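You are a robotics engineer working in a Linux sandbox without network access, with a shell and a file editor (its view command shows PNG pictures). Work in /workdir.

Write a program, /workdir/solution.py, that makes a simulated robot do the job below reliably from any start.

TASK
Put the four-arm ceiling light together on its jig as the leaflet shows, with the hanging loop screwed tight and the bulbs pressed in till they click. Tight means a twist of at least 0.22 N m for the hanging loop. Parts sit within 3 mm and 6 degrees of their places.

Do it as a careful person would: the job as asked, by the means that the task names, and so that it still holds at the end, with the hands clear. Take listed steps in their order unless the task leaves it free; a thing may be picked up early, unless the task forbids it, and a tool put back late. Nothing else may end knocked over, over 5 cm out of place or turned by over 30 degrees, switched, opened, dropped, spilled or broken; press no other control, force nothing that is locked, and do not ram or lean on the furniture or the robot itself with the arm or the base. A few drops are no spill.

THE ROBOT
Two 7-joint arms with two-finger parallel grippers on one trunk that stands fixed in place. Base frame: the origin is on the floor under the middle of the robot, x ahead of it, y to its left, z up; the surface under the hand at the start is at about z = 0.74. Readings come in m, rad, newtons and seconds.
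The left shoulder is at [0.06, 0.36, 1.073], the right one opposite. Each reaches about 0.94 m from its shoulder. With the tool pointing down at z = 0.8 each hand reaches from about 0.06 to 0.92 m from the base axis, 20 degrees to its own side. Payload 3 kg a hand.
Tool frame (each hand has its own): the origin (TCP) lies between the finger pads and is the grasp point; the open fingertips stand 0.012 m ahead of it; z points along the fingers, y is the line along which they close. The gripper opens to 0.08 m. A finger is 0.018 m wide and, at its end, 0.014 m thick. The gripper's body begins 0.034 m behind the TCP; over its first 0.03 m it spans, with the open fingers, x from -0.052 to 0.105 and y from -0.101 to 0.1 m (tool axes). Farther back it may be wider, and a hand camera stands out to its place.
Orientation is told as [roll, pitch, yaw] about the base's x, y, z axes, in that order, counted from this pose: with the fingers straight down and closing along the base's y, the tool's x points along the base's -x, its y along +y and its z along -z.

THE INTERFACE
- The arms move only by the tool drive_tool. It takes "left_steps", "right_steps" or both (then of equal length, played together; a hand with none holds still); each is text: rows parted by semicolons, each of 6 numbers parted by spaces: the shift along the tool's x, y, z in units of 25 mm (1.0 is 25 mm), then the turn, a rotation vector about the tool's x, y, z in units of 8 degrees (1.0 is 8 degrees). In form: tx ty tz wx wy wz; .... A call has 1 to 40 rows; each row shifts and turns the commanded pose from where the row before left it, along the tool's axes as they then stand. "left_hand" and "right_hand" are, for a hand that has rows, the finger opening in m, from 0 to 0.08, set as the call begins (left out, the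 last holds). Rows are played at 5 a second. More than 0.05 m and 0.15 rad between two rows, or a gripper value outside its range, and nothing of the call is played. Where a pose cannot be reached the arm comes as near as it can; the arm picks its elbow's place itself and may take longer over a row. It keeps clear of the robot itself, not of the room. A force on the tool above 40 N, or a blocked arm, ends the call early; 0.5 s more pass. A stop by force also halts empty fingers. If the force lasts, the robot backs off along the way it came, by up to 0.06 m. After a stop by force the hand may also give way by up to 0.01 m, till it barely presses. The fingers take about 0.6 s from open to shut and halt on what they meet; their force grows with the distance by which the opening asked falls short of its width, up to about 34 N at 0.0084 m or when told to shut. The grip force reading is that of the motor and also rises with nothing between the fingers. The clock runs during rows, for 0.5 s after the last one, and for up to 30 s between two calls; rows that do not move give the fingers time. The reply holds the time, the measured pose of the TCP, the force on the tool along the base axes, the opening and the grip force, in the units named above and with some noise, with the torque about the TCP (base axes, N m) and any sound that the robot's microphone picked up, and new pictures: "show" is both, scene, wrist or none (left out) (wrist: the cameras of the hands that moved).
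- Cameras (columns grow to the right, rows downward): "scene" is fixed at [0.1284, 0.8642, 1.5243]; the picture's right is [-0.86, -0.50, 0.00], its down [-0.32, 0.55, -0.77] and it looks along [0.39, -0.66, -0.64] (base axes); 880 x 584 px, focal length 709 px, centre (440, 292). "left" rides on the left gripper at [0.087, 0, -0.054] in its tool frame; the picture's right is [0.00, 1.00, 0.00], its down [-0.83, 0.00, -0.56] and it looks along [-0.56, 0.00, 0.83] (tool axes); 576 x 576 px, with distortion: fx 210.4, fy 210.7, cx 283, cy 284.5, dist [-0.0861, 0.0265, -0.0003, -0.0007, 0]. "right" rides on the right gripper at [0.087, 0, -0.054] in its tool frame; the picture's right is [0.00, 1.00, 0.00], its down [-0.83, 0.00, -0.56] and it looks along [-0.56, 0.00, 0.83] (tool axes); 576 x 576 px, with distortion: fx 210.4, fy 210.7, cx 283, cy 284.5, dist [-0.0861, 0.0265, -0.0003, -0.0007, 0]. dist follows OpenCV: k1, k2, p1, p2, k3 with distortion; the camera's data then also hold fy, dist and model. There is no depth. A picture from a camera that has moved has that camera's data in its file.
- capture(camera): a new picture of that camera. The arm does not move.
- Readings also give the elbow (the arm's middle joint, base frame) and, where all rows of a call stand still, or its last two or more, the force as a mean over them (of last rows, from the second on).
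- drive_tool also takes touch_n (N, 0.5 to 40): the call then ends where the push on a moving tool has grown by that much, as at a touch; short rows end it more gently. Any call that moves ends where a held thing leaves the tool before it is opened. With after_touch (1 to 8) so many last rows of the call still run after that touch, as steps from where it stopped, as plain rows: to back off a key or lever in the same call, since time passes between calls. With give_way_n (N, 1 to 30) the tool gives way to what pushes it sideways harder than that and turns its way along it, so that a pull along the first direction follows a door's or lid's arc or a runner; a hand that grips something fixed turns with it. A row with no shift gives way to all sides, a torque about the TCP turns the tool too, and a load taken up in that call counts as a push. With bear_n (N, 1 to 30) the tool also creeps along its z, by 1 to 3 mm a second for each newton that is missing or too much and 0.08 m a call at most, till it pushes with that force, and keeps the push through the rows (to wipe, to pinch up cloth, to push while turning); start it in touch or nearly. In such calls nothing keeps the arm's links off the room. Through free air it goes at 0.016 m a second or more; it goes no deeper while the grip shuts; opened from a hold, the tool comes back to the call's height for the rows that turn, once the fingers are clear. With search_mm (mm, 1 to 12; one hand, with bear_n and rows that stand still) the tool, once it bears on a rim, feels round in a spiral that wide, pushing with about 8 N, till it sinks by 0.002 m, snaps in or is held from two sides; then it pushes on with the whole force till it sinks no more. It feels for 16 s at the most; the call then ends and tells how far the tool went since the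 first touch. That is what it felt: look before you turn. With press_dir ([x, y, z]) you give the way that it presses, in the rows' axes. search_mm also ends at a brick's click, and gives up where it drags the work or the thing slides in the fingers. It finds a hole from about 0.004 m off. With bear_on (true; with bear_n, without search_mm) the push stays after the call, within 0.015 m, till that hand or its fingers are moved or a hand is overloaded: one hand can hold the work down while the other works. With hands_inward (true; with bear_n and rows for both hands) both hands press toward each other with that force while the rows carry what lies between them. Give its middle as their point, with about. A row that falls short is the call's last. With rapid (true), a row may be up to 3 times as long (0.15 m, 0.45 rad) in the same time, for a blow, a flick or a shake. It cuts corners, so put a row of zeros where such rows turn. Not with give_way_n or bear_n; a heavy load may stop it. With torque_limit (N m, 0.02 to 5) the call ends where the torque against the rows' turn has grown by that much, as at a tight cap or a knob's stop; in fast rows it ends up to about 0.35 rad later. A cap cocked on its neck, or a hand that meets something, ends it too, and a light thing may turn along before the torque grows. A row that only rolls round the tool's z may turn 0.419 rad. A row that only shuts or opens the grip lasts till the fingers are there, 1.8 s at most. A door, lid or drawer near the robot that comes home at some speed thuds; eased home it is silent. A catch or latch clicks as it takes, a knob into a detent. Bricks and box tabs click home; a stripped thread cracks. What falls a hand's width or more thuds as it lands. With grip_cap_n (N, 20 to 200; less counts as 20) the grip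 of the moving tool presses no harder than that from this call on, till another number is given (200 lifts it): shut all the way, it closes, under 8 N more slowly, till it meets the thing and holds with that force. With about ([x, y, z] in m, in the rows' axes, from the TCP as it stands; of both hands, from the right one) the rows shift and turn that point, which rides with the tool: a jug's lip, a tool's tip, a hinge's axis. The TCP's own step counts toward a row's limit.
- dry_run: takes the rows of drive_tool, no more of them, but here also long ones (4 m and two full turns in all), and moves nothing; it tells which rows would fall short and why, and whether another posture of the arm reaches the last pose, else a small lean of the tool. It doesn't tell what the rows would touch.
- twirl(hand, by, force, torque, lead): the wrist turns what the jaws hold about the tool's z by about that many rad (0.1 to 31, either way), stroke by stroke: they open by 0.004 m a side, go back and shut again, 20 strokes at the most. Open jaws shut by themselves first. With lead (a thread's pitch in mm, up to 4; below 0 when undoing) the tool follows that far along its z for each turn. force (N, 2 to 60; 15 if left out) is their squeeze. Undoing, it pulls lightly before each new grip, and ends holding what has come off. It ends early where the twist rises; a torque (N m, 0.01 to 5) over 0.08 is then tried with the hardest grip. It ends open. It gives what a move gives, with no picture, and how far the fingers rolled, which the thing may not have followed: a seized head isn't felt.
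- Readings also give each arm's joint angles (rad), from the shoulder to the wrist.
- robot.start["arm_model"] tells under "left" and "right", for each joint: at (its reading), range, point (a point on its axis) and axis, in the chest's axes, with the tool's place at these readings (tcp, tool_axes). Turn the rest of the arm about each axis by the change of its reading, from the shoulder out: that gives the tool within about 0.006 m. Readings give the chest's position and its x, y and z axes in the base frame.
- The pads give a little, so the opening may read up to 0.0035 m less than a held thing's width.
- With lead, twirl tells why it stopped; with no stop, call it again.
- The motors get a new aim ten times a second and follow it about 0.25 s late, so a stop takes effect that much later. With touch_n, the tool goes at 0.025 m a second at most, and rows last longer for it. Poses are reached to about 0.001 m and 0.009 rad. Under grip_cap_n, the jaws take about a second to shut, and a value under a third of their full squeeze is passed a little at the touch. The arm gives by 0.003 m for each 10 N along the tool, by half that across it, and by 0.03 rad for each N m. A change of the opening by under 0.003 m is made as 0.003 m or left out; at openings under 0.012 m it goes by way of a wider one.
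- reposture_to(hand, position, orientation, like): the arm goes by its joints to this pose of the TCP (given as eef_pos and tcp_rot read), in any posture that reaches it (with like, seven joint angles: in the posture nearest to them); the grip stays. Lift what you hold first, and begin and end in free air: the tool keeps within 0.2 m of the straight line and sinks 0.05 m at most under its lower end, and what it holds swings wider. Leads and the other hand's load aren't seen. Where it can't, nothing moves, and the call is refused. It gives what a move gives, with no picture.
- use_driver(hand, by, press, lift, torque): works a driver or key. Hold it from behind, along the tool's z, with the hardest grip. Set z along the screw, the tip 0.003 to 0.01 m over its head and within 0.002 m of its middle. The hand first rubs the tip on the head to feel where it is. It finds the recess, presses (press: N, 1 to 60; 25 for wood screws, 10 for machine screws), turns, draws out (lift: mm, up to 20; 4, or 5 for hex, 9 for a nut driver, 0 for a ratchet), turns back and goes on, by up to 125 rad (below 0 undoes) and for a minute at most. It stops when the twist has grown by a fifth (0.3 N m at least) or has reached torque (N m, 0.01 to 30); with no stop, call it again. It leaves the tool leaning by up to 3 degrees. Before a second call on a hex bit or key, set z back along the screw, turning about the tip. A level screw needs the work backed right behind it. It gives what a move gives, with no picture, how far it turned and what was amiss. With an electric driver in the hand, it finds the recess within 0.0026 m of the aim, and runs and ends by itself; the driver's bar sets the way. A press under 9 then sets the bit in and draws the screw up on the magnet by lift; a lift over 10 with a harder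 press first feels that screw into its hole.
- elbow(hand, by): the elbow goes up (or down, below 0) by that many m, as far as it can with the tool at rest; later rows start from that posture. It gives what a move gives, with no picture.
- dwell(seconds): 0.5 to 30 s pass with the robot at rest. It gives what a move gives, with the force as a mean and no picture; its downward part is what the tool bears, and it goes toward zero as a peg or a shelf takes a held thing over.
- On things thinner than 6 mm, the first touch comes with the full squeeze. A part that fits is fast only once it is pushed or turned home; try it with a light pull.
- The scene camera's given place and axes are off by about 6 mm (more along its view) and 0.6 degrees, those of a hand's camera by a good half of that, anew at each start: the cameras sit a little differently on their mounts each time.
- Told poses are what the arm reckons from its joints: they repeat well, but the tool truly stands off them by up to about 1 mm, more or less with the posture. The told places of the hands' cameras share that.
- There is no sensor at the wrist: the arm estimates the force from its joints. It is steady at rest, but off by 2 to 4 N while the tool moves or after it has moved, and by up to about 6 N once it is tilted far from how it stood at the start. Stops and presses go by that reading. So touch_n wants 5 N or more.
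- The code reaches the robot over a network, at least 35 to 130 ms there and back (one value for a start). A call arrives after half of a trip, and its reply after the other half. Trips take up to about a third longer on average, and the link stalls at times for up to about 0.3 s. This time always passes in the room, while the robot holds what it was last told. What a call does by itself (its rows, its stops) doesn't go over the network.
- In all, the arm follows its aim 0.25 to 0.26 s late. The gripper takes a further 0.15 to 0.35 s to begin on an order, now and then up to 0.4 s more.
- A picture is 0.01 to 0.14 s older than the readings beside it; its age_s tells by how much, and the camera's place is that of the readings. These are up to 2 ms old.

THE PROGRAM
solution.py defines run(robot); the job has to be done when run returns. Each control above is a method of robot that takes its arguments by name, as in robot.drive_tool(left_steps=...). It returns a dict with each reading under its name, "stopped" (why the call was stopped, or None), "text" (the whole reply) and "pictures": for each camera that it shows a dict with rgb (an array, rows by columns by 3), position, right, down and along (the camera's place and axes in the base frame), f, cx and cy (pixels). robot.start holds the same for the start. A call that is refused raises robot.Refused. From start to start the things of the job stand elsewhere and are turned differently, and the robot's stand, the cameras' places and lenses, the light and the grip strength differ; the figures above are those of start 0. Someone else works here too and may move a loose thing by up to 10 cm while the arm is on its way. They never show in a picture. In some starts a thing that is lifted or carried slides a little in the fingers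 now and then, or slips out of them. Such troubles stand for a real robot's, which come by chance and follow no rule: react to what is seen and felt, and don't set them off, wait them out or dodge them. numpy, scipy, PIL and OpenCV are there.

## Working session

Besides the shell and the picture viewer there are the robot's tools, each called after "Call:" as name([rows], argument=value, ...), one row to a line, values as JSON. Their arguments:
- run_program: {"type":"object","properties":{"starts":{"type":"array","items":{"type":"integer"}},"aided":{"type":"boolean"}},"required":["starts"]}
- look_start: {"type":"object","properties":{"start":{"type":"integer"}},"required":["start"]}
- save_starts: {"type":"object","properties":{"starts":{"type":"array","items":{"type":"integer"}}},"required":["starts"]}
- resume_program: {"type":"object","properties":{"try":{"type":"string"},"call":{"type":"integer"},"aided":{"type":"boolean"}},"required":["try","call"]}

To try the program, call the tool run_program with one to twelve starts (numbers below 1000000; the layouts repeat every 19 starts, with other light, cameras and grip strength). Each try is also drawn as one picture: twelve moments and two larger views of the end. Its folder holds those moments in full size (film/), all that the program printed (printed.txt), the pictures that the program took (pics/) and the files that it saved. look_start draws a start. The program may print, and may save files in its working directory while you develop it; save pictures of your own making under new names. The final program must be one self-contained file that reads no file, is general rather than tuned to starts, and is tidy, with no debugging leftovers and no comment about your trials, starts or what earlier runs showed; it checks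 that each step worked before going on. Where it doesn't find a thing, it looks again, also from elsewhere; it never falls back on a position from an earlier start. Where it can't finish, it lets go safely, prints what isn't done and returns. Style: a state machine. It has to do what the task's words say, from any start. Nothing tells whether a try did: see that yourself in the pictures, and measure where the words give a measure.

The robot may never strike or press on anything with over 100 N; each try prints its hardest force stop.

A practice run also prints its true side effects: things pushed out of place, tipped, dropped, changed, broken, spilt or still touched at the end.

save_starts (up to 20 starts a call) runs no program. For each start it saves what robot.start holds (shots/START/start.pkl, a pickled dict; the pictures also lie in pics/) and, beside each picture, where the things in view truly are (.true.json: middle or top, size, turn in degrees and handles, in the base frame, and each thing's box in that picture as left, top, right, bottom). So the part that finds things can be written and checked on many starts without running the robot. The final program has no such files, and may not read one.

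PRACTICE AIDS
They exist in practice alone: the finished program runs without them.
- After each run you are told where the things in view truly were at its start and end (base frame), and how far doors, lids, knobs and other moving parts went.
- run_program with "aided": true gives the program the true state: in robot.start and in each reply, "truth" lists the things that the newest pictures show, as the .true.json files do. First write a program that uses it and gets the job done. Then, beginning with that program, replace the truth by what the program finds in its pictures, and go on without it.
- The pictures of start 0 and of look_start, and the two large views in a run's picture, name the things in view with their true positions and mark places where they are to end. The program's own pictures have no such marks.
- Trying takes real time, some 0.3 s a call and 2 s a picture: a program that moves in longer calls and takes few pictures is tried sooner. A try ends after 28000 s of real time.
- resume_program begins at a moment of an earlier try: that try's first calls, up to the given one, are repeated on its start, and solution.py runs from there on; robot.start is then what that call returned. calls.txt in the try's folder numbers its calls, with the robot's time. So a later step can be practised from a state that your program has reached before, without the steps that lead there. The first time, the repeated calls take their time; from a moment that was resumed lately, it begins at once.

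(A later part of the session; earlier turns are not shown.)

```bash
cd /workdir; cat src/i_plan.py
```

```text
# ---------------------------------------------------------------- planning

class Grip:
    """A way to hold a part, in millimetres and degrees.

    along, out, aside: where the tool stands: along the part's axis, along its x, and along the line of closing.
    skew: by how much the fingers are turned from closing square across a lying part.
    tips: how far they stay over the bench at least.
    flat: whether they must close square to the plane of a standing part.
    fits: whether the part can be put on the light like this, or only be moved."""

    def __init__(self, along, width, pitch, gap, cost, fits, out=0, aside=0, skew=0, tips=2, flat=False):
        self.point, self.width, self.aside, self.tips = np.array([out, 0, along]) * MM, width * MM, aside * MM, tips * MM
        self.pitch, self.skew, self.cost, self.fits, self.flat = pitch * DEG, skew * DEG, cost, fits, flat
        self.opening = min(self.width + 2 * gap * MM, 0.08)

    def tool(self, place, yaw):
        rotation = tool_rotation(yaw, self.pitch)
        if stands(place):
            rotation = turn(turn_onto(Z, place[:3, 2])) @ rotation
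        point = apply(place, self.point) + rotation[:, 1] * self.aside
        lowest = BENCH + self.tips - (finger_sections(self.opening)[:, 0] @ rotation[2]).min()
        return pose(np.r_[point[:2], max(point[2], lowest)], rotation)

    def tools(self, place):
        if stands(place) and not self.flat:
            return [self.tool(place, yaw) for yaw in YAWS]
        yaw = heading(place[:3, 0 if stands(place) else 2]) + self.skew
        return [self.tool(place, yaw), self.tool(place, yaw + math.pi)]

    def trouble(self, tool, thing, terrain):
        """What a pose costs over its crowding.  The fingertips must reach under the middle of a lying part."""
        under = np.inf if stands(thing.place) else apply(thing.place, self.point)[2] - BENCH - self.tips
        return 0.0 if under > 3.5 * MM else 8.0 if under > 2 * MM else np.inf

    def follow(self, tool, before, place):
        """The pose of the tool that was planned for one place of the part, for a place near it."""
        axis = 0 if stands(before) else 2
        return self.tool(place, yaw_of(tool) + heading(place[:3, axis]) - heading(before[:3, axis]))

    def backed_off(self, tool, by):
        """A pose on the way by which the hand comes."""
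        return shifted(tool, Z * by)


class Pinch(Grip):
    """The last resort for a part in any attitude: the hand comes along its own axis, from any side."""

    def __init__(self, shape, along, width, out=0, spins=range(0, 360, 15), lay=np.eye(3)):
        super().__init__(along, width, 0, 6, 7, False, out, tips=1)
        self.shape = shape
        self.rotations = lay @ np.array([tool_rotation(spin * DEG, pitch) for spin in spins for pitch in YAWS])

    def tools(self, place):
        rotations = place[:3, :3] @ self.rotations
        rotations = rotations[(rotations[:, 2, 2] < -0.5) & (np.abs(rotations[:, 2, 1]) < 0.6)]
        point = apply(place, self.point)
        tips = (rotations[:, 2] @ finger_sections(self.opening).reshape(-1, 3).T).min(1)
        raised = np.maximum(BENCH + self.tips - tips - point[2], 0)[:, None]
        on_pads = (np.abs(raised * rotations[:, 2]) < [11 * MM, 3 * MM, 11 * MM]).all(1)
        tools = [pose(origin, rotation) for origin, rotation in zip(point + Z * raised[on_pads], rotations[on_pads])]
        return np.reshape([tool for tool in tools if self.passes(inverse(tool) @ place)], (-1, 4, 4))

    def passes(self, hold):
        """Whether the open hand slides over the part without touching it."""
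        x, y, z = apply(hold, self.shape.points).T
        fingers = (np.abs(x) < 13 * MM) & (np.abs(y) > self.opening / 2 - MM) & (z < 15 * MM)
        return not np.any(fingers | (z < np.where(np.abs(x) < 29 * MM, -31 * MM, -41 * MM)))

    def trouble(self, tool, thing, terrain):
        way = np.array([self.backed_off(tool, HOVER * share) for share in (0.25, 0.5, 1)])
        return crowding(way, terrain, finger_points(self.opening)).max()

    def follow(self, tool, before, place):
        return place @ inverse(before) @ tool

    def backed_off(self, tool, by):
        return tool @ pose(-Z * by)


class Drag(Grip):
    """No grip at all: the shut fingertips press on top of a low part to drag it."""

    def __init__(self):
        super().__init__(0, 0, 0, 0, 5, False)

    def tools(self, top):
        tips, tools = finger_sections(0)[:, 0].reshape(-1, 3), []
        for rotation in [tool_rotation(yaw, pitch * DEG) for yaw in YAWS for pitch in LEANS]:
            corners = tips @ rotation.T
            tools.append(pose(top - corners[corners[:, 2] < corners[:, 2].min() + MM].mean(0), rotation))
        return np.array(tools)

    def follow(self, tool, before, place):
        return shifted(tool, (place - before)[:3, 3])


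HOVER = 0.07    # the distance from which a part is measured before it is taken
LEANS = (0, -20, 20, -35, 35, 45)
SLIGHT = (0, -12, 12)
YAWS = np.arange(24) * 15 * DEG


def grips(along, width, cost=0.0, pitches=LEANS, fitting=(), **how):
    """Grips at several pitches, with wide and narrow gaps between the open fingers and the part."""
    upright = fitting[0] if fitting else 0
    return [Grip(along, width, pitch, gap, cost + extra + 0.4 * ((pitch - upright * (pitch in fitting)) / 35) ** 2,
                 pitch in fitting, **how)
            for pitch in pitches for gap, extra in ((7, 0), (3.5, 0.8), (2, 2.5))]


def mirrored(along, width, cost, pitches=LEANS, aside=0, skew=0, square=0, tips=2):
    return [grip for sign in (-1, 1)
            for grip in grips(along, width, cost, pitches, aside=sign * aside, skew=square + sign * skew, tips=tips)]


STANDING_GRIPS = {
    ARM: (grips(66, 16.9, fitting=LEANS)
          + [grip for out in (-45, -75) for grip in grips(19, 9, 3, out=out, flat=True)]),      # by the bar
    COLUMN: grips(79, 24, fitting=LEANS),
    LOOP: grips(40, 6, fitting=LEANS, flat=True),
    DISH: (grips(17, 57.4, fitting=LEANS)
           + grips(0, 57.4, 1.5, tips=10)                   # over a leg of the jig
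           + mirrored(0, 4.5, 3, SLIGHT, aside=26.5, tips=10)),     # by the wall
    TUBE: grips(34, 23.5, fitting=LEANS) + grips(47, 23.5, 1.5, (0, -20, 20))}
LYING_GRIPS = {
    ARM: (grips(62, 16.9, fitting=(45,)) + mirrored(62, 24, 2, skew=25)
          + [grip for out in (-35, -55, -75) for grip in grips(18.7, 11, 2, out=out, skew=90, tips=1)]),
    COLUMN: grips(42, 33.6, 0, (*LEANS, 55), (55, 45)) + grips(80, 24, 1.5, (45,), (45,)),
    DISH: grips(10, 57.4, fitting=(45,)),
    TUBE: grips(30, 23.5, fitting=(45,)) + grips(20.6, 41.2, 1.5, skew=90),
    LOOP: (grips(8, 20.9, fitting=(45,)) + mirrored(6, 25, 1.5, skew=25)
           + grips(3, 20.9, 1) + grips(-2, 20.9, 2) + mirrored(0, 25, 2.5, skew=25)     # by the foot of its nut
           + grips(4, 20.9, 3, tips=10) + mirrored(4, 25, 4, skew=25, tips=10)
           + grips(31.7, 32.2, 2, SLIGHT, tips=1) + mirrored(31.7, 32.2, 2, SLIGHT, skew=35, tips=1)    # by the ring
           + grips(24, 47.8, 3, skew=90, tips=1)),          # end to end
    BULB: (grips(29, 24.8, fitting=(45, 35)) + mirrored(28, 31, 1.5, skew=25) + grips(27, 24.8, 3, tips=10)
           + grips(3, 9.4, 2)                               # by the cap
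           + grips(29.2, 58.5, 2.5, skew=90) + mirrored(29.2, 58.5, 4, skew=10, square=90)
           + mirrored(29.2, 73, 5, aside=7, square=90) + mirrored(29.2, 73, 5, aside=7, skew=10, square=90)
           + mirrored(29.2, 73, 5, aside=7, skew=-10, square=90))}


PINCHES = [Pinch(ARM, 66, 16.9), Pinch(ARM, 45, 16.9),
           *[Pinch(ARM, 18.7, 11, out, range(0, 360, 90), turn(Y * math.pi / 2)) for out in (-30, -50, -70)],
           Pinch(COLUMN, 79, 24), Pinch(COLUMN, 42, 33.6), Pinch(COLUMN, 1.5, 76),
           Pinch(LOOP, 7, 20.9), Pinch(LOOP, 31.7, 32.2, spins=range(0, 360, 90)),
           Pinch(DISH, 6, 57.4), Pinch(DISH, 13, 57.4),
           *[Pinch(TUBE, along, 23.5) for along in (8, 20, 33)], Pinch(BULB, 28, 24.8), Pinch(BULB, 7, 9.4)]


def stands(place):
    return place[2, 2] > 0.7


def flipped(place):
    return place[2, 2] < -0.7


def grips_for(shape, place):
    usual = {} if flipped(place) else STANDING_GRIPS if stands(place) else LYING_GRIPS
    return usual.get(shape, []) + [pinch for pinch in PINCHES if pinch.shape is shape]


class Move:
    """A plan to take a thing with a hand and to put it at a goal: on a seat of the light, or aside.

    With a taker, the thing is handed over on the way, and that hand puts it at the goal."""

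    def __init__(self, cost=np.inf, thing=None, hand=None, grip=None, tool=None, goal=None, seat=None, taker=None):
        self.cost, self.thing, self.hand, self.grip, self.tool = cost, thing, hand, grip, tool
        self.goal, self.seat, self.taker = goal, seat, taker

    @property
    def hold(self):
        """The pose of the thing in the tool frame."""
        return inverse(self.tool) @ self.thing.place


def cheapest(moves):
    return min([Move(), *moves], key=lambda move: move.cost)


def takes(hands, thing, terrain, fitting=False, enough=0.0):
    """The ways in which the hands can take a thing, the best first.

    Grips that cost more in themselves than one already found, by over enough, are left out."""
    choice, moves = [grip for grip in grips_for(thing.shape, thing.place) if grip.fits or not fitting], []
    for tier in sorted({int(grip.cost) for grip in choice}):
        if cheapest(moves).cost + enough < tier:
            break
        batch = [(grip, np.array(grip.tools(thing.place))) for grip in choice if int(grip.cost) == tier]
        used = [grip for grip, tools in batch for _ in tools]
        costs = np.concatenate([grip.cost + crowding(tools, terrain, finger_points(grip.opening)) for grip, tools in batch])
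        tools = np.vstack([tools for _, tools in batch])
        for k in np.flatnonzero(costs < np.inf):
            costs[k] += used[k].trouble(tools[k], thing, terrain)
        for hand in hands:
            totals = strain(hand, tools, terrain, costs + 0.25 * hand.parked)
            moves += [Move(cost, thing, hand, grip, tool) for cost, grip, tool in zip(totals, used, tools) if cost < np.inf]
    return sorted(moves, key=lambda move: move.cost)


def distinct(moves, count):
    """The first moves that differ in their hand or in how the thing sits in it, apart from a round thing's turn."""
    chosen = []
    for move in moves:
        axes = slice(0 if move.thing.shape is ARM else 2, 3)
        if len(chosen) < count and all(other.hand is not move.hand or np.abs(other.hold - move.hold)[:3, axes].max() > 0.1
                                       for other in chosen):
            chosen.append(move)
    return chosen


def best_seating(hand, shape, holds, seats, terrain):
    """Of all holds (with their costs), seats and turns on them the least awkward: its cost, hold, goal and seat."""
    spins = [pose(rotation=turn(Z * yaw)) for yaw in ([0] if shape is ARM else YAWS)]
    ways = [(k, seat.place @ spin, seat) for k in range(len(holds)) for seat in seats for spin in spins]
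    tools = np.array([goal @ inverse(holds[k][1]) for k, goal, _ in ways])
    costs = crowding(tools, terrain, seats=np.array([goal[:3, 3] for _, goal, _ in ways]))
    costs = strain(hand, tools, terrain, costs + [holds[k][0] for k, _, _ in ways])
    return costs.min(), *ways[costs.argmin()]


def plan_fitting(hands, thing, seats, terrain):
    """The best move that takes a thing straight to one of the seats."""
    best, options = Move(), takes(hands, thing, terrain, True, 2)
    if thing.shape is ARM:
        for move in options:
            move.cost += 2.5 * (move.hold[0, 0] > 0.55)     # its bar would be hidden behind the fingers
    options = distinct(sorted(options, key=lambda move: move.cost), 80 if thing.shape is ARM else 8)
    for hand in hands:
        own = [move for move in options if move.hand is hand and move.cost < best.cost]
        if own:
            cost, k, goal, seat = best_seating(hand, thing.shape, [(m.cost, m.hold) for m in own], seats, terrain)
            best = cheapest([best, Move(cost, thing, hand, own[k].grip, own[k].tool, goal, seat)])
    return best


def open_spots(terrain, bare, radius, middle):
    """Spots of the bare bench with room for a thing of this radius, the roomiest and nearest first."""
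    room = cv2.distanceTransform(np.uint8(np.pad(bare & (terrain.top == 0), 1)), cv2.DIST_L2, 5)[1:-1, 1:-1] * CELL
    spots = MAP_LOW + np.argwhere(np.ones_like(room[::10, ::10])) * 10 * CELL
    room = room[::10, ::10].ravel() - radius
    worth = np.where(room > 0.025, np.minimum(room, 0.07) - 0.06 * np.linalg.norm(spots - middle[:2], axis=1), -np.inf)
    chosen = []
    while len(chosen) < 16 and worth.max() > -np.inf:
        chosen.append(spots[worth.argmax()])
        worth[np.linalg.norm(spots - chosen[-1], axis=1) < 0.085] = -np.inf
    return chosen


def equal_holds(take):
    """The hold of a take; for a pinched round part those turns of it in which the fingers close along its x."""
    if not isinstance(take.grip, Pinch) or take.thing.shape not in ROUND:
        return [take.hold]
    return [take.hold @ pose(rotation=turn(Z * (heading(take.hold[1]) + half))) for half in (0, math.pi)]


def plan_aside(hands, thing, seats, terrain, later_terrain, bare):
    """The best move that sets a thing down where it can be taken later and fitted to one of the seats."""
    options, best = distinct(takes(hands, thing, terrain, enough=2), 16), Move()
    spots = open_spots(later_terrain, bare, thing.shape.radius, thing.middle) if options else []
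    for rest in [rest for rest in RESTS if rest.shape is thing.shape and rest.slack <= 1 and spots]:
        places = np.array([rest.at(spot, yaw) for spot in spots for yaw in YAWS[::2]])
        if stands(thing.place) and not stands(places[0]):
            continue
        later = cost_from(hands, thing.shape, places, seats, later_terrain) + np.linalg.norm(places[:, :2, 3] - thing.middle[:2], axis=1)
        for take, hold in [(take, hold) for take in options for hold in equal_holds(take)]:
            tools, fingers = places @ inverse(hold), finger_points(take.grip.opening)
            if take.cost + later.min() + 0.3 < best.cost and apply(tools[0], fingers)[:, 2].min() > BENCH - 0.012:
                costs = strain(take.hand, tools, terrain, take.cost + later + crowding(tools, terrain, fingers))
                goal = tools[costs.argmin()] @ take.hold
                best = cheapest([best, Move(costs.min(), thing, take.hand, take.grip, take.tool, goal)])
    return best


def plan_dragging(hands, thing, terrain, bare):
    """The best move that drags a low part to where it is easier to take."""
    drag, best, points = Drag(), Move(), apply(thing.place, thing.shape.points)
    top = points[points[:, 2] > points[:, 2].max() - MM].mean(0)
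    if top[2] > BENCH + 0.036:
        return best
    tools, fingers = drag.tools(top), finger_points(0)
    tools = tools[crowding(tools, terrain, fingers) < np.inf]
    for shift in [level(yaw) * length for length in (0.06, 0.03) for yaw in YAWS if len(tools)]:
        swept = points + np.linspace(unit(shift) * 6 * MM, shift, 8)[:, None] + Z * 3 * MM
        if terrain.room(swept).min() < 0 or not bare.ravel()[cells_of(top + shift)]:
            continue
        ways = [np.array([shifted(tool, shift * share - Z * 3 * MM) for tool in tools]) for share in (0, 0.5, 1)]
        rolling = 0 if stands(thing.place) else 2 * abs(np.cross(unit(shift), thing.place[:3, 2])[2])
        costs = np.max([crowding(way, terrain, fingers) for way in ways], 0) + drag.cost + rolling + 5 * (1 + tools[:, 2, 2])
        costs = np.array([np.maximum(*[strain(hand, way, terrain, costs) for way in ways[::2]]) for hand in hands])
        if costs.min() < best.cost:
            which, k = np.unravel_index(costs.argmin(), costs.shape)
            moved = Thing(thing.rest, shifted(thing.place, shift))
            cost = costs.min() + cheapest(takes(hands, moved, terrain)).cost
            best = cheapest([best, Move(cost, thing, hands[which], drag, tools[k], moved.place)])
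    return best


def plan_turning_over(hands, thing, terrain, bare):
    """The best move that takes a dish from behind and lets the other hand set it down the right way up."""
    places = np.array([UPRIGHT[DISH].at(spot, yaw) for yaw in YAWS[::2]
                       for spot in open_spots(terrain, bare, DISH.radius, thing.middle)]).reshape(-1, 4, 4)
    tools, options, best = places @ inverse(HANDED_OVER), takes(hands, thing, terrain), Move()
    for giver, taker in (hands, hands[::-1]):
        take = cheapest(move for move in options if move.hand is giver and move.hold[2, 2] > 0.98)
        if take.thing and len(places):
            costs = strain(taker, tools, terrain, take.cost + crowding(tools, terrain, finger_points(0.072)))
            best = cheapest([best, Move(costs.min(), thing, giver, take.grip, take.tool, places[costs.argmin()], taker=taker)])
    return best


HANDED_OVER = inverse(STANDING_GRIPS[DISH][0].tool(pose(Z * BENCH), 0)) @ pose(Z * BENCH)     # a dish in the taker's hand


def cost_from(hands, shape, places, seats, terrain):
    """What it would cost the better hand to fit a part from each of the places (twelve headings at each spot)."""
    if flipped(places[0]):
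        return np.full(len(places), 8.0)
    grip = min(grips_for(shape, places[0]), key=lambda grip: (not grip.fits, grip.cost))
    tools = np.array([grip.tool(place, heading(place[:3, 0 if stands(place) else 2])) for place in places])
    room = crowding(tools, terrain, finger_points(grip.opening))
    taking = np.array([strain(hand, tools, terrain, room) for hand in hands])
    if stands(places[0]):
        taking = np.repeat(taking.reshape(len(hands), -1, 12).min(2), 12, 1)
    if not grip.fits:
        return taking.min(0) + 5
    spins = [pose(rotation=turn(Z * yaw)) for yaw in (YAWS if shape is ARM and stands(places[0]) else [0])]
    holds = [(0, inverse(tools[0]) @ places[0] @ spin) for spin in spins]
    seating = np.minimum([best_seating(hand, shape, holds, seats, terrain)[0] for hand in hands], 30)
    return (taking + seating[:, None]).min(0) - max(seating.min() - 4, 0)


def viewpoints(hands, spot, terrain, count):
    """The hand that can best look at a spot of the bench from several sides, with its poses."""
    tools = np.array([pose(np.r_[spot[:2], BENCH + height] - back * level(yaw), tool_rotation(yaw))
                      for back, height in ((0.04, 0.16), (0.05, 0.23), (0.17, 0.19), (0.28, 0.24)) for yaw in YAWS])
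    eyes = tools[:, :3, 3] + 0.087 * tools[:, :3, 0]
    near = crowding(tools, terrain, finger_points(0.08)) + 6 * np.linalg.norm(eyes - np.r_[spot[:2], BENCH], axis=1)
    choices = []
    for hand in hands:
        costs, chosen, total = strain(hand, tools, terrain, near), [], 0
        for _ in range(count):
            best = costs.argmin()
            chosen, total = chosen + [tools[best]] * int(costs[best] < np.inf), total + min(costs[best], 20)
            costs = costs + 3 * np.exp(-(np.linalg.norm(eyes - eyes[best], axis=1) / 0.12) ** 2)
        order = np.argsort(hand.chain.solve(chosen)[0][:, 6]) if chosen else []
        choices.append((total + 1.5 * hand.parked, hand, [chosen[k] for k in order]))
    return min(choices, key=lambda choice: choice[0])[1:]


def plan_pushing(hands, point, terrain):
    """The hand that can best press straight down on a point with the tip of one shut finger, and its pose."""
    tools = np.array([pose(point + Z * 12 * MM + level(yaw + math.pi / 2) * 7 * MM, tool_rotation(yaw)) for yaw in YAWS])
    costs = np.array([strain(hand, tools, terrain, crowding(tools, terrain) + hand.parked) for hand in hands])
    which, best = np.unravel_index(costs.argmin(), costs.shape)
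    return hands[which], tools[best]


def plan_screwing(hands, ring, terrain):
    """The hand that can best turn the loop in half turns, and the yaw at which its strokes end."""
    tools = np.array([pose(ring, tool_rotation(yaw)) for yaw in YAWS])
    choices = []
    for hand in hands:
        costs = strain(hand, tools, terrain, crowding(tools, terrain))
        for k, yaw in enumerate(YAWS):
            choices.append((np.roll(costs, 3 - k)[:17].max(), hand, yaw))
    return min(choices, key=lambda choice: choice[0])[1:]
```

```bash
cd /workdir; cat src/j_bench.py src/c_parts.py
```

```text
# --------------------------------------------------------------- the bench

NAMES = {ARM: "arm", COLUMN: "column", LOOP: "hanging loop", DISH: "dish", TUBE: "candle tube", BULB: "bulb"}
ORDER = list(NAMES)
WANTED = {JIG: 1, RACK: 1, SLEEVE: 1, ARM: 4, COLUMN: 1, LOOP: 1, DISH: 4, TUBE: 4, BULB: 4}
EASY = 3.0      # a move of this cost is made without looking for a better way
SHOWN = 0.33    # the share of its outline by which a thing is seen to be where it was
HARD = 6.0      # over this cost, neighbours are moved to make room


class Seat:
    """The place of one part on the light.  It rests on the part of another seat, or on the jig."""

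    def __init__(self, jig, shape, offset, under=None):
        self.jig, self.shape, self.offset, self.under = jig, shape, offset, under
        self.part = None
        self.fast = False   # whether its bulb has clicked, or its loop is tight

    @property
    def place(self):
        return self.jig.place @ self.offset

    def turned_like(self, place, other):
        """A place of this seat with the heading of another pose, where the seat leaves that free."""
        return place if self.shape is ARM else pose(place[:3, 3], turn(Z * heading(other[:3, 0])))


class Bench:
    """All that is known of the bench: fixtures, loose parts and the light so far."""

    def __init__(self, jig):
        self.jig, self.things = jig, [jig]
        self.clutter = self.bare = None
        self.hints = []             # matches for missing parts that want a closer look
        self.open_to_the_end = []   # parts that the light will not shut in
        arms = [Seat(self.jig, ARM, pose(level(a) * SOCKET_RADIUS + Z * POST_TOP, turn(Z * a))) for a in QUARTERS]
        column = Seat(self.jig, COLUMN, pose(Z * HUB_TOP))
        self.loop_seat = Seat(self.jig, LOOP, pose(Z * (HUB_TOP + COLUMN_TOP + THREAD)), column)
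        self.seats = [*arms, column, self.loop_seat]
        for shape, height in ((DISH, CUP_TOP), (TUBE, DISH_FLOOR), (BULB, BULB_FOOT)):
            self.seats += [Seat(self.jig, shape, arm.offset @ pose(Z * height), arm) for arm in arms]

    def loose(self, *shapes):
        fitted = [seat.part for seat in self.seats]
        return [thing for thing in self.things if thing.shape in (shapes or ORDER) and thing not in fitted]

    def open_seats(self, *shapes):
        return [seat for seat in self.seats if seat.part is None and seat.shape in (shapes or ORDER)]

    def unclicked(self):
        return [seat for seat in self.seats if seat.shape is BULB and seat.part and not seat.fast]

    def missing(self):
        counts = {shape: count - sum(thing.shape is shape for thing in self.things) for shape, count in WANTED.items()}
        return {shape: count for shape, count in counts.items() if count > 0}

    def missing_parts(self):
        return [shape for shape in self.missing() if shape in ORDER]

    def forget(self, thing):
        self.things.remove(thing)
        for seat in self.seats:
            seat.part = None if seat.part is thing else seat.part

    def support(self, thing, views, ways):
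        """Fits a thing to the views, which moves it only if they show it.  None if it is out of their sight."""
        others = around([other for other in self.things if other is not thing], thing.middle)
        in_sight = Outline(thing.shape, thing.place, views, others).levers
        if len(in_sight) < 25:
            return None
        place, support = measure(thing.shape, thing.place, views, ways, others)
        if support > SHOWN:
            thing.place = place
        return support

    def recheck(self, views, things):
        """Forgets those of the things that are no longer where the views should show them, and returns them."""
        gone = []
        for thing in things:
            near = best_views(views, thing.middle, 3)
            support = self.support(thing, near, thing.rest.ways(thing.place, 2 * MM))
            if support is not None and support < SHOWN:
                gone.append(thing)
        for thing in gone:
            self.forget(thing)
        return gone

    def sits(self, thing, seat, place, views):
        """Whether the views show a part at its place on a seat.  If so, the seat is taken."""
        ways = shifts(X * 0.6 * MM, Y * 0.6 * MM, Z * 2 * MM) + turns(place[:3, 3], X * DEG, Y * DEG)
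        ways += turns(place[:3, 3], Z * (8 if thing.shape is LOOP else 0.5) * DEG)
        thing.rest, thing.place = UPRIGHT[thing.shape], place
        support = self.support(thing, views, ways)
        if support is None or support < SHOWN or np.linalg.norm((thing.place - place)[:3, 3]) > 3 * MM:
            return False
        seat.part = thing
        return True

    def update(self, views, low, high):
        """Brings what is known between two corners of the bench up to date.

        A fitted part that is not seen keeps its seat unless it turns up elsewhere."""
        fitted = {seat: seat.part for seat in self.seats if seat.part}
        self.recheck(views, [thing for thing in self.things[1:] if np.all((low < thing.middle[:2]) & (thing.middle[:2] < high))])
        found, hints = find(views, self.missing(), low, high, self.things)
        self.things += found
        for shape in self.missing_parts():
            while shape in self.missing() and (thing := find_tumbled(views, shape, low, high, self.things)):
                if not thing.sure:
                    hints.append(thing)
                    break
                self.things.append(thing)
                found.append(thing)
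        for thing in found:
            self.adopt(thing, views)
        for seat, part in fitted.items():
            if seat.part is None and seat.shape in self.missing():
                seat.part = part
                self.things.append(part)
        self.hints = sorted(hints + self.hints, key=lambda hint: -hint.score)

    def next_hint(self, searched):
        """Where the likeliest match for a missing part lies that has not been searched yet, or None."""
        spots = [hint.middle for hint in self.hints if hint.shape in self.missing_parts()]
        return next((spot for spot in spots if all(apart(spot, other) > 0.06 for other in searched)), None)

    def trust_hints(self):
        """Takes the best matches for the missing parts, since no look has given better ones."""
        for hint in self.hints:
            if hint.shape in self.missing_parts() and not any(hint.overlaps(other, 0.3) for other in self.things):
                self.things.append(hint)

    def adopt(self, thing, views):
        """Takes a newly found thing off the map of clutter, and gives it the seat that it sits on, if any."""
        if self.clutter is not None:
            footprint = np.zeros(self.clutter.shape, np.uint8)
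            footprint.reshape(-1)[cells_of(apply(thing.place, thing.shape.points))] = 1
            self.clutter = np.where(cv2.dilate(footprint, disc(6)) > 0, 0, self.clutter)
        for seat in self.open_seats(thing.shape):
            rest, place = thing.rest, thing.place
            if stands(place) and np.linalg.norm((place - seat.place)[:3, 3]) < 0.012:
                if not self.sits(thing, seat, seat.turned_like(seat.place, place), best_views(views, thing.middle, 3)):
                    thing.rest, thing.place = rest, place

    def terrain(self, *without):
        return Terrain(self.clutter, [thing for thing in self.things if thing not in without])

    def terrain_in_turn(self, thing, *without):
        """The terrain round a part once the light has grown up to its step."""
        steps = ORDER[:ORDER.index(thing.shape) + (WANTED[thing.shape] > 1)]
        grown = self.open_seats(*steps) if steps else []
        return Terrain(self.clutter, [t for t in self.things if t is not thing and t not in without] + grown)

    def aside(self, hands, thing, away_from=None):
        bare = self.bare
        if away_from is not None:
            row, column = np.unravel_index(cells_of(away_from.middle), bare.shape)
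            bare = cv2.circle(np.uint8(bare), (int(column), int(row)), round(0.15 / CELL), 0, -1) > 0
        return plan_aside(hands, thing, self.open_seats(thing.shape), self.terrain(thing), self.terrain_in_turn(thing), bare)

    def freeing_move(self, hands, thing, cost):
        """A move that sets aside a neighbour which makes a part hard or impossible to take, or None."""
        near = sorted((other for other in self.loose() if other is not thing and other.set_aside < 2),
                      key=lambda other: np.linalg.norm(other.middle - thing.middle))
        near = [other for other in near if np.linalg.norm(other.middle - thing.middle) < 0.19]
        for gone in [[other] for other in near] + [near] * (len(near) > 1):
            freed = cheapest(takes(hands, thing, self.terrain(thing, *gone))).cost
            if freed + EASY < cost:
                move = cheapest(self.aside(hands, other, thing) for other in gone)
                if freed + move.cost + 1 < cost:
                    return move
        return None

    def aside_or_freeing(self, hands, thing):
        move = self.aside(hands, thing)
        if move.cost <= HARD:
            return move
        move = cheapest([move, plan_dragging(hands, thing, self.terrain(thing), self.bare)])
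        return self.freeing_move(hands, thing, move.cost) or move

    def clearing_move(self, hands):
        """A move that takes a part out of the way before the light shuts it in, or None."""
        for thing in self.loose():
            if apart(thing.middle, self.jig.middle) > 0.3 or thing in self.open_to_the_end:
                continue
            gone = self.loose(*ORDER[:ORDER.index(thing.shape)]) if thing.shape is not ARM else []
            later = cheapest(takes(hands, thing, self.terrain_in_turn(thing, *gone))).cost
            if later > EASY:
                move = self.aside_or_freeing(hands, thing)
                if move.cost < later + 2 * (later > HARD):
                    return move
            self.open_to_the_end.append(thing)
        return None

    def fitting_move(self, hands):
        """The best move for the step that the light has come to: it fits a part or helps to."""
        shape = self.open_seats()[0].shape
        seats, parts = self.open_seats(shape), self.loose(shape)
        direct = Move()
        for thing in parts:
            direct = cheapest([direct, plan_fitting(hands, thing, seats, self.terrain(thing))])
            if direct.cost < EASY / 2:
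                break
        if direct.cost < EASY:
            return direct
        relay = cheapest(self.helping_move(hands, thing) for thing in parts if thing.set_aside < 4)
        return direct if direct.cost < relay.cost + 2 else relay

    def helping_move(self, hands, thing):
        if thing.shape is DISH and flipped(thing.place):
            move = plan_turning_over(hands, thing, self.terrain(thing), self.bare)
            if move.thing:
                return move
        return self.aside_or_freeing(hands, thing)


# --------------------------------------------------- drawings of the parts

LINE = "line"
BRASS, BLACK, PALE, WOOD = range(4)
QUARTERS = [k * math.pi / 2 for k in range(4)]

JIG = Shape(
    Lathe(BRASS, (0, 25), (38, 25), (38, 58.8, LINE), (3.9, 58.8), (3.9, 155.2, LINE), (0, 155.2)),
    Lathe(WOOD, (0, 0), (46, 0), (46, 25, LINE), (0, 25)),
    *[Block(WOOD, (101, -14, -1), (129, 14, 35), a) for a in QUARTERS],
    *[Block(WOOD, (0, -14, -1), (105, 14, 9), a) for a in QUARTERS],
    cuts=[Block(BRASS, (13.9, -5.1, 48), (38, 5.1, 58.8), a) for a in QUARTERS]
    + [Block(BRASS, (14.2, -4.8, 48.3), (40, 4.8, 60), a) for a in QUARTERS])

RACK = Shape(Block(WOOD, (-45, -45, -1), (45, 45, 15)),
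             *[Block(BLACK, (23.5, 23.5, 10), (32.5, 32.5, 15.1), a) for a in QUARTERS])

SLEEVE = Shape(Lathe(WOOD, (19, 0), (28, 0), (28, 144), (25, 150), (20, 150, LINE), (19, 149)),
               Lathe(BLACK, (0, 0), (19.5, 0), (19.5, 149), (0, 149)))

ARM = Shape(
    Block(BRASS, (-100.5, -4.5, 13.2), (0, 4.5, 24.2)),
    Block(BRASS, (-100.5, -4.5, 0), (-88.6, 4.5, 14)),
    Lathe(BRASS, (0, 0), (10.7, 0, LINE), (6, 6), (8.8, 10), (8.8, 23), (12.9, 26), (12.9, 29, LINE), (0, 29)),
    Lathe(BLACK, (0, 28), (8.45, 28), (8.45, 73.8), (7.3, 75), (6.1, 75, LINE), (5.4, 73.5), (5.4, 63), (0, 63)))

COLUMN = Shape(
    Lathe(BRASS, (4.4, 0), (38, 0), (38, 3, LINE), (14, 11), (8.5, 16), (11.5, 20), (15.8, 32), (16.8, 42),
          (12.5, 56), (8.2, 70), (12, 79), (12, 85, LINE), (4.4, 85, LINE)))

LOOP = Shape(
    Lathe(BRASS, (0, 12), (4.3, 12), (4.3, 0, LINE), (10.45, 0, LINE), (10.45, 13, LINE), (6.5, 18.8), (0, 18.8)),
    Ring(BRASS, 31.7, 13.5, 2.6))

DISH = Shape(
    Lathe(PALE, (9.15, 0, LINE), (18, 0), (28.7, 6), (28.7, 14.3, LINE), (26, 14.3, LINE), (25.5, 8), (17, 4),
          (9.15, 4, LINE)))

TUBE = Shape(Lathe(PALE, (9.4, 0, LINE), (11.75, 0, LINE), (11.75, 41.2, LINE), (9.4, 41.2, LINE)))

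BULB = Shape(
    Lathe(PALE, (0, 0), (4.7, 0, LINE), (4.7, 13.5), (0, 13.5)),
    Lathe(PALE, (0, 12.5), (5.4, 12.5), (10.3, 17.5), (12.4, 24), (12.3, 31), (9.7, 43), (5.7, 52), (1.7, 58),
          (0, 58.5)))

SOCKET_RADIUS = 115 * MM    # from the rod to a socket of the finished light
POST_TOP = 35 * MM          # heights on the jig, over the bench
HUB_TOP = 59 * MM
ROD_TIP = 155 * MM
COLUMN_TOP = 85 * MM        # over its own foot
CUP_TOP = 29 * MM           # heights on an arm, over its foot
DISH_FLOOR = 33 * MM
BULB_FOOT = 64.5 * MM
BULB_TIP = 58.5 * MM        # over its own foot
THREAD = 6.5 * MM           # how far over its seat the loop rests before it is screwed down
PITCH = 1 * MM


FINGER = np.array([(12, 9, 0, 14.3), (-6, 9, 0, 14.5), (-7, 9, 7, 15), (-22, 10.3, 14, 26), (-35, 10.5, 13, 26.5)]) * MM


def finger_sections(opening):
    """Corners of the cross-sections of both fingers, tip first, in the tool frame."""
    return np.array([[[(front * half, side * (opening / 2 + y), z)
                       for front, y in ((1, inner), (1, outer), (-1, outer), (-1, inner))]
                      for z, half, inner, outer in FINGER] for side in (-1, 1)])
```

```bash
cd /workdir; cat dev/rl.py dev/v6.py dev/lg.sh; python dev/sum.py 036_start87 -v | head -70; sed -n 50,62p runs/036_start87/calls.txt | cut -c1-300
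```

```text
exec(open('/workdir/dev/env.py').read())
def looks(run):
    out={};d=glob.glob(f'/workdir/runs/{run}')[0];f=open(d+'/looks.pkl','rb')
    while True:
        try:r=pickle.load(f)
        except EOFError:break
        r['dir']=d;out[r['call']]=r
    pics=[p for p in sorted(glob.glob(d+'/pics/*.png'),key=lambda p:int(os.path.basename(p).split('_')[0])) if 'scene' not in p]
    pos=np.array([json.load(open(p[:-3]+'json'))['position'] for p in pics]);k=0
    for r in out.values():
        while k<len(pics) and np.abs(pos[k]-r['pic']['position']).max()>1e-6:k+=1
        r['file']=pics[k] if k<len(pics) else None;k+=1
    return out
def view_of(r):
    return View(dict(r['pic'],rgb=np.array(Image.open(r['file']).convert('RGB'))),r['tool'],r['opening'],r['mount'])
def crop(v,point,half=0.05,size=430):
    d=np.linalg.norm(point-v.eye);uv=v.project(np.array([point]))[0];h=half*v.focal[0]/d
    z=size/2/h;M=np.array([[z,0,size/2-uv[0]*z],[0,z,size/2-uv[1]*z]])
    return Image.fromarray(cv2.warpAffine(v.rgb,M,(size,size),flags=cv2.INTER_CUBIC)).rotate(180)
def devmod():
    g=globals()
    exec(compile(open('/workdir/src/z_run.py').read(),'z_run','exec'),g)
    src=open('/workdir/dev/hooks.py').read()
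    exec(src[:src.index('class Spy')].replace("open('log.txt','a')","sys.stdout"),g)
def ck(run,call):
    fs=glob.glob(f'/workdir/runs/{run}/ck/*.ck');f=max((f for f in fs if int(os.path.basename(f).split('_')[0])<=call),key=lambda f:int(os.path.basename(f).split('_')[0]))
    return load(open(f,'rb').read(),None)
devmod()
exec(open('/workdir/dev/rl.py').read())
ims=[]
for run,last,p in (('035_start74',385,(.774,.138,.76)),('035_start76',201,(.659,.121,.76)),('035_start82',716,(.701,.205,.768))):
  L=looks(run);p=np.array(p)
  cs=[c for c in L if c<=last][-28:]
  vs=sorted(((np.linalg.norm(L[c]['pic']['position']-p),c) for c in cs))
  used=[]
  for d,c in vs:
    v=view_of(L[c])
    if v.shows(v.project(p[None]))[0] and all(np.linalg.norm(v.eye-u)>.05 for u in used) and len(used)<4:
        used.append(v.eye);ims.append(crop(v,p,0.11,400))
sheet(ims,W=1620)
# usage: lg.sh RUN FROM TO  (log)   |  lg.sh RUN FROM TO m (moves)
if [ -z "$4" ]; then awk -v a=$2 -v b=$3 '{c=substr($0,2,4)+0} c>=a&&c<=b' /workdir/runs/$1/log.txt | sed -e 's/  */ /g' | cut -c1-165
else awk -v a=$2 -v b=$3 '{c=substr($0,2,4)+0} c>=a&&c<=b' /workdir/runs/$1/moves.txt | sed -e 's/ q \[[^]]*\]//; s/  */ /g; s/; the commanded.*//; s/stopped in row/STOP/; s/the force on the tool changed by as much as was asked/touch/; s/drive //' | cut -c1-200; fi
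== 036_start87 34 moves 12 aside 4 snaps [ 768   2303] END real 1848 cpu 196 mem 299
     42 surve tumbled LOOP 16 (array([676, 40, 750]), np.float64(0.59), '') cpu 14
     42 choos MOVE right DISH [538 -60 747] cost 1.5 along 17 aside 0 skew 0 pitch 0 open 71 yaw -210 -> ASIDE [380 300 740] cpu 2.1
     52 set_d hold False sup 0.29 moved [-0.4 -0.2 1.5] [-0. 4.7 -0. ] ERR [-0.2 0.1 3.9] tilt 0.1/0
     57 choos MOVE right DISH [ 642 -102 747] cost 4.6 along 0 aside -26 skew 0 pitch -12 open 19 yaw 75 -> ASIDE [ 720 -280 740] cpu 2.2
     58 appro ! ['stopped in row 40 (right hand): the force on the tool passed its limit at 59 N (the readings are from afte
     58 appro ROUTE FAILED right [ 667 -109 833] stopped in row 40 (right hand): the force on the tool passed its limit at 59 N (the readings ar
     60 choos CHOOSE
     60 choos MOVE left DISH [ 642 -102 747] cost 4.8 along 0 aside 26 skew 0 pitch 12 open 19 yaw -135 -> ASIDE [ 420 -280 740] cpu 1.8
     73 set_d ! ['stopped in row 10 (left hand): the held thing left the tool
     75 searc SEARCH
     82 searc found DISH [ 429 -296 747] 0.67 ERR [-0.8 0.5 0. ] tilt 0.0/0
     82 choos MOVE right LOOP [676 40 750] cost 4.9 along -2 aside 0 skew 0 pitch 20 open 35 yaw -237 -> ASIDE [431 20 752] cpu 1.9
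     97 carry injected drop LOOP [537 56 821 ]
     105 searc found LOOP [518 11 748 ] 0.52
     105 choos MOVE left LOOP [518 11 748 ] cost 1.7 along 8 aside 0 skew 0 pitch 20 open 35 yaw -118 -> ASIDE [440 -11 752] cpu 1.6
     121 choos MOVE left ARM [470 186 777] cost 0.5 along 66 aside 0 skew 0 pitch 20 open 31 yaw 0 -> SEAT [ 568 -101 775 ] cpu 0.9
     137 choos MOVE left ARM [737 386 777] cost 0.4 along 66 aside 0 skew 0 pitch 0 open 31 yaw -165 -> SEAT [731 61 775 ] cpu 1.1
     154 choos MOVE left ARM [637 410 777] cost 0.5 along 66 aside 0 skew 0 pitch 0 open 31 yaw -60 -> SEAT [569 61 775 ] cpu 0.7
     171 choos MOVE left ARM [945 213 777] cost 3.0 along 66 aside 0 skew 0 pitch -35 open 31 yaw -60 -> ASIDE [520 343 740 ] cpu 1.1
     183 carry injected drop ARM [727 279 845 ]
     191 searc found ARM [812 289 749 ] 0.71 ERR [ 0.1 -0.1 -1. ] tilt 91/90 dyaw -0.0
     191 choos MOVE left ARM [812 289 749 ] cost 4.8 along 62 aside 0 skew 0 pitch 0 open 31 yaw 43 -> ASIDE [756 242 752] cpu 1.1
     204 choos MOVE left ARM [799 280 749] cost 1.0 along 62 aside 0 skew 0 pitch 45 open 31 yaw 90 -> ASIDE [563 300 740 ] cpu 0.8
     218 choos MOVE right ARM [521 300 777] cost 1.0 along 66 aside 0 skew 0 pitch -20 open 31 yaw 30 -> SEAT [ 731 -101 775 ] cpu 0.5
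     239 choos MOVE right COLUMN [656 227 782] cost 0.5 along 79 aside 0 skew 0 pitch -20 open 38 yaw 30 -> SEAT [650 -19 799 ] cpu 0.3
     249 carry injected drop COLUMN [675 104 946 ]
     257 searc found COLUMN [697 101 782] 0.59 ERR [ 0.1 -0.8 -0.5] tilt 0.0/0
     257 choos MOVE right COLUMN [697 101 782] cost 0.5 along 79 aside 0 skew 0 pitch 0 open 38 yaw -240 -> SEAT [650 -19 799 ] cpu 0.4
     265 inser seat sup 0.40 moved [-0.3 -0.7 -0. ] [0. 0. 0.1] [650 -20 799 ]
     267 inser seat sup 0.40 moved [-0.2 -0.8 -0.1] [0. 0. 0.] [650 -20 798]
     272 relea seat sup 0.37 moved [-0.2 -1. 0. ] [ 0. 0. -0.] [650 -20 799 ]
     272 choos MOVE right LOOP [416 1.8 747] cost 0.3 along 8 aside 0 skew 0 pitch 45 open 35 yaw -210 -> SEAT [650 -19 890] cpu 0.2
     374 choos MOVE right DISH [380 298 747] cost 0.4 along 17 aside 0 skew 0 pitch 0 open 71 yaw -180 -> SEAT [ 731 -101 804 ] cpu 0.6
     391 choos MOVE right DISH [522 84 747] cost 1.4 along 17 aside 0 skew 0 pitch 45 open 71 yaw -210 -> SEAT [569 61 804 ] cpu 0.4
     407 choos MOVE right DISH [ 630 -202 747] cost 0.6 along 17 aside 0 skew 0 pitch 20 open 71 yaw 0 -> SEAT [ 568 -101 804 ] cpu 0.5
     423 choos MOVE left DISH [ 429 -296 747] cost 0.6 along 17 aside 0 skew 0 pitch 0 open 71 yaw -60 -> SEAT [731 61 804 ] cpu 0.4
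     447 choos MOVE right TUBE [ 510 -363 760] cost 1.0 along 34 aside 0 skew 0 pitch 20 open 38 yaw -15 -> SEAT [ 568 -101 808 ] cpu 0.6
     453 appro support TUBE [ 562 -339 760] None ERR [0.1 0.2 0.5] tilt 0.0/0
     461 carry injected drop TUBE [ 529 -328 843]
     469 searc found TUBE [ 521 -347 760] 0.61 ERR [-0.4 -1. 0.5] tilt 0.0/0
     469 choos MOVE right TUBE [ 562 -340 760] cost 0.8 along 34 aside 0 skew 0 pitch -20 open 38 yaw -165 -> SEAT [731 61 808 ] cpu 0.8
     487 choos MOVE right TUBE [ 621 -336 760] cost 0.5 along 34 aside 0 skew 0 pitch 20 open 38 yaw 0 -> SEAT [ 568 -101 808 ] cpu 0.6
     506 choos MOVE right TUBE [ 734 -190 760] cost 1.3 along 34 aside 0 skew 0 pitch 45 open 38 yaw -135 -> SEAT [569 61 808 ] cpu 0.5
     523 choos MOVE right TUBE [ 521 -347 760] cost 0.5 along 34 aside 0 skew 0 pitch 20 open 38 yaw 0 -> SEAT [ 731 -101 808 ] cpu 0.5
     543 choos MOVE right BULB [ 555 -188 752] cost 0.3 along 29 aside 0 skew 0 pitch 45 open 39 yaw -68 -> SEAT [ 568 -101 839] cpu 0.5
     563 choos MOVE right BULB [ 799 -439 752] cost 1.4 along 29 aside 0 skew 0 pitch 0 open 39 yaw -23 -> ASIDE [ 725 -274 753] cpu 2.4
     578 choos MOVE right BULB [ 700 -259 752] cost 0.6 along 29 aside 0 skew 0 pitch 45 open 39 yaw -209 -> SEAT [ 731 -101 839] cpu 0.4
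     588 carry injected drop BULB [ 708 -246 796]
     596 searc found BULB [ 692 -224 752] 0.61 ERR [ 125 -124 -115] tilt 94/0
     596 choos MOVE right BULB [ 692 -224 752] cost 1.3 along 29 aside 0 skew 0 pitch 0 open 39 yaw -55 -> ASIDE [ 714 -214 753] cpu 2.6
     609 choos MOVE right BULB [ 698 -240 752] cost 0.5 along 29 aside 0 skew 0 pitch 35 open 39 yaw -121 -> SEAT [ 731 -101 839] cpu 0.4
     630 choos MOVE left BULB [ 446 -138 751] cost 2.8 along 28 aside 0 skew -25 pitch 20 open 45 yaw -104 -> ASIDE [425 -45 753] cpu 1.5
     648 set_d support BULB [397 -59 752] 0.4 ERR [ 0.3 -0.2 0.1] tilt 93/94
     648 choos MOVE left BULB [397 -59 752] cost 0.3 along 29 aside 0 skew 0 pitch 45 open 39 yaw -167 -> SEAT [569 61 839] cpu 0.2
     659 carry injected drop BULB [498 70 877]
     667 searc found BULB [435 -29 751] 0.71 ERR [-0.4 -0.6 -0.9] tilt 87/90
     667 choos MOVE left BULB [435 -29 751] cost 0.5 along 29 aside 0 skew 0 pitch 35 open 39 yaw 56 -> SEAT [569 61 839] cpu 0.3
     694 choos MOVE right BULB [ 659 -484 751] cost 4.4 along 29 aside 0 skew 90 pitch 20 open 73 yaw 55 -> ASIDE [400 -90 753] cpu 0.7
     712 choos MOVE left BULB [ 399 -128 752] cost 0.6 along 29 aside 0 skew 0 pitch 45 open 39 yaw -93 -> SEAT [731 61 839] cpu 0.2
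50 224.7 s drive_tool
51 227.0 s drive_tool
52 228.0 s drive_tool
53 228.9 s drive_tool
54 231.7 s drive_tool
55 232.7 s drive_tool
56 234.4 s drive_tool
57 235.4 s drive_tool
58 246.4 s drive_tool
59 255.2 s drive_tool
60 262.8 s drive_tool
61 274.7 s drive_tool
62 283.3 s drive_tool
```

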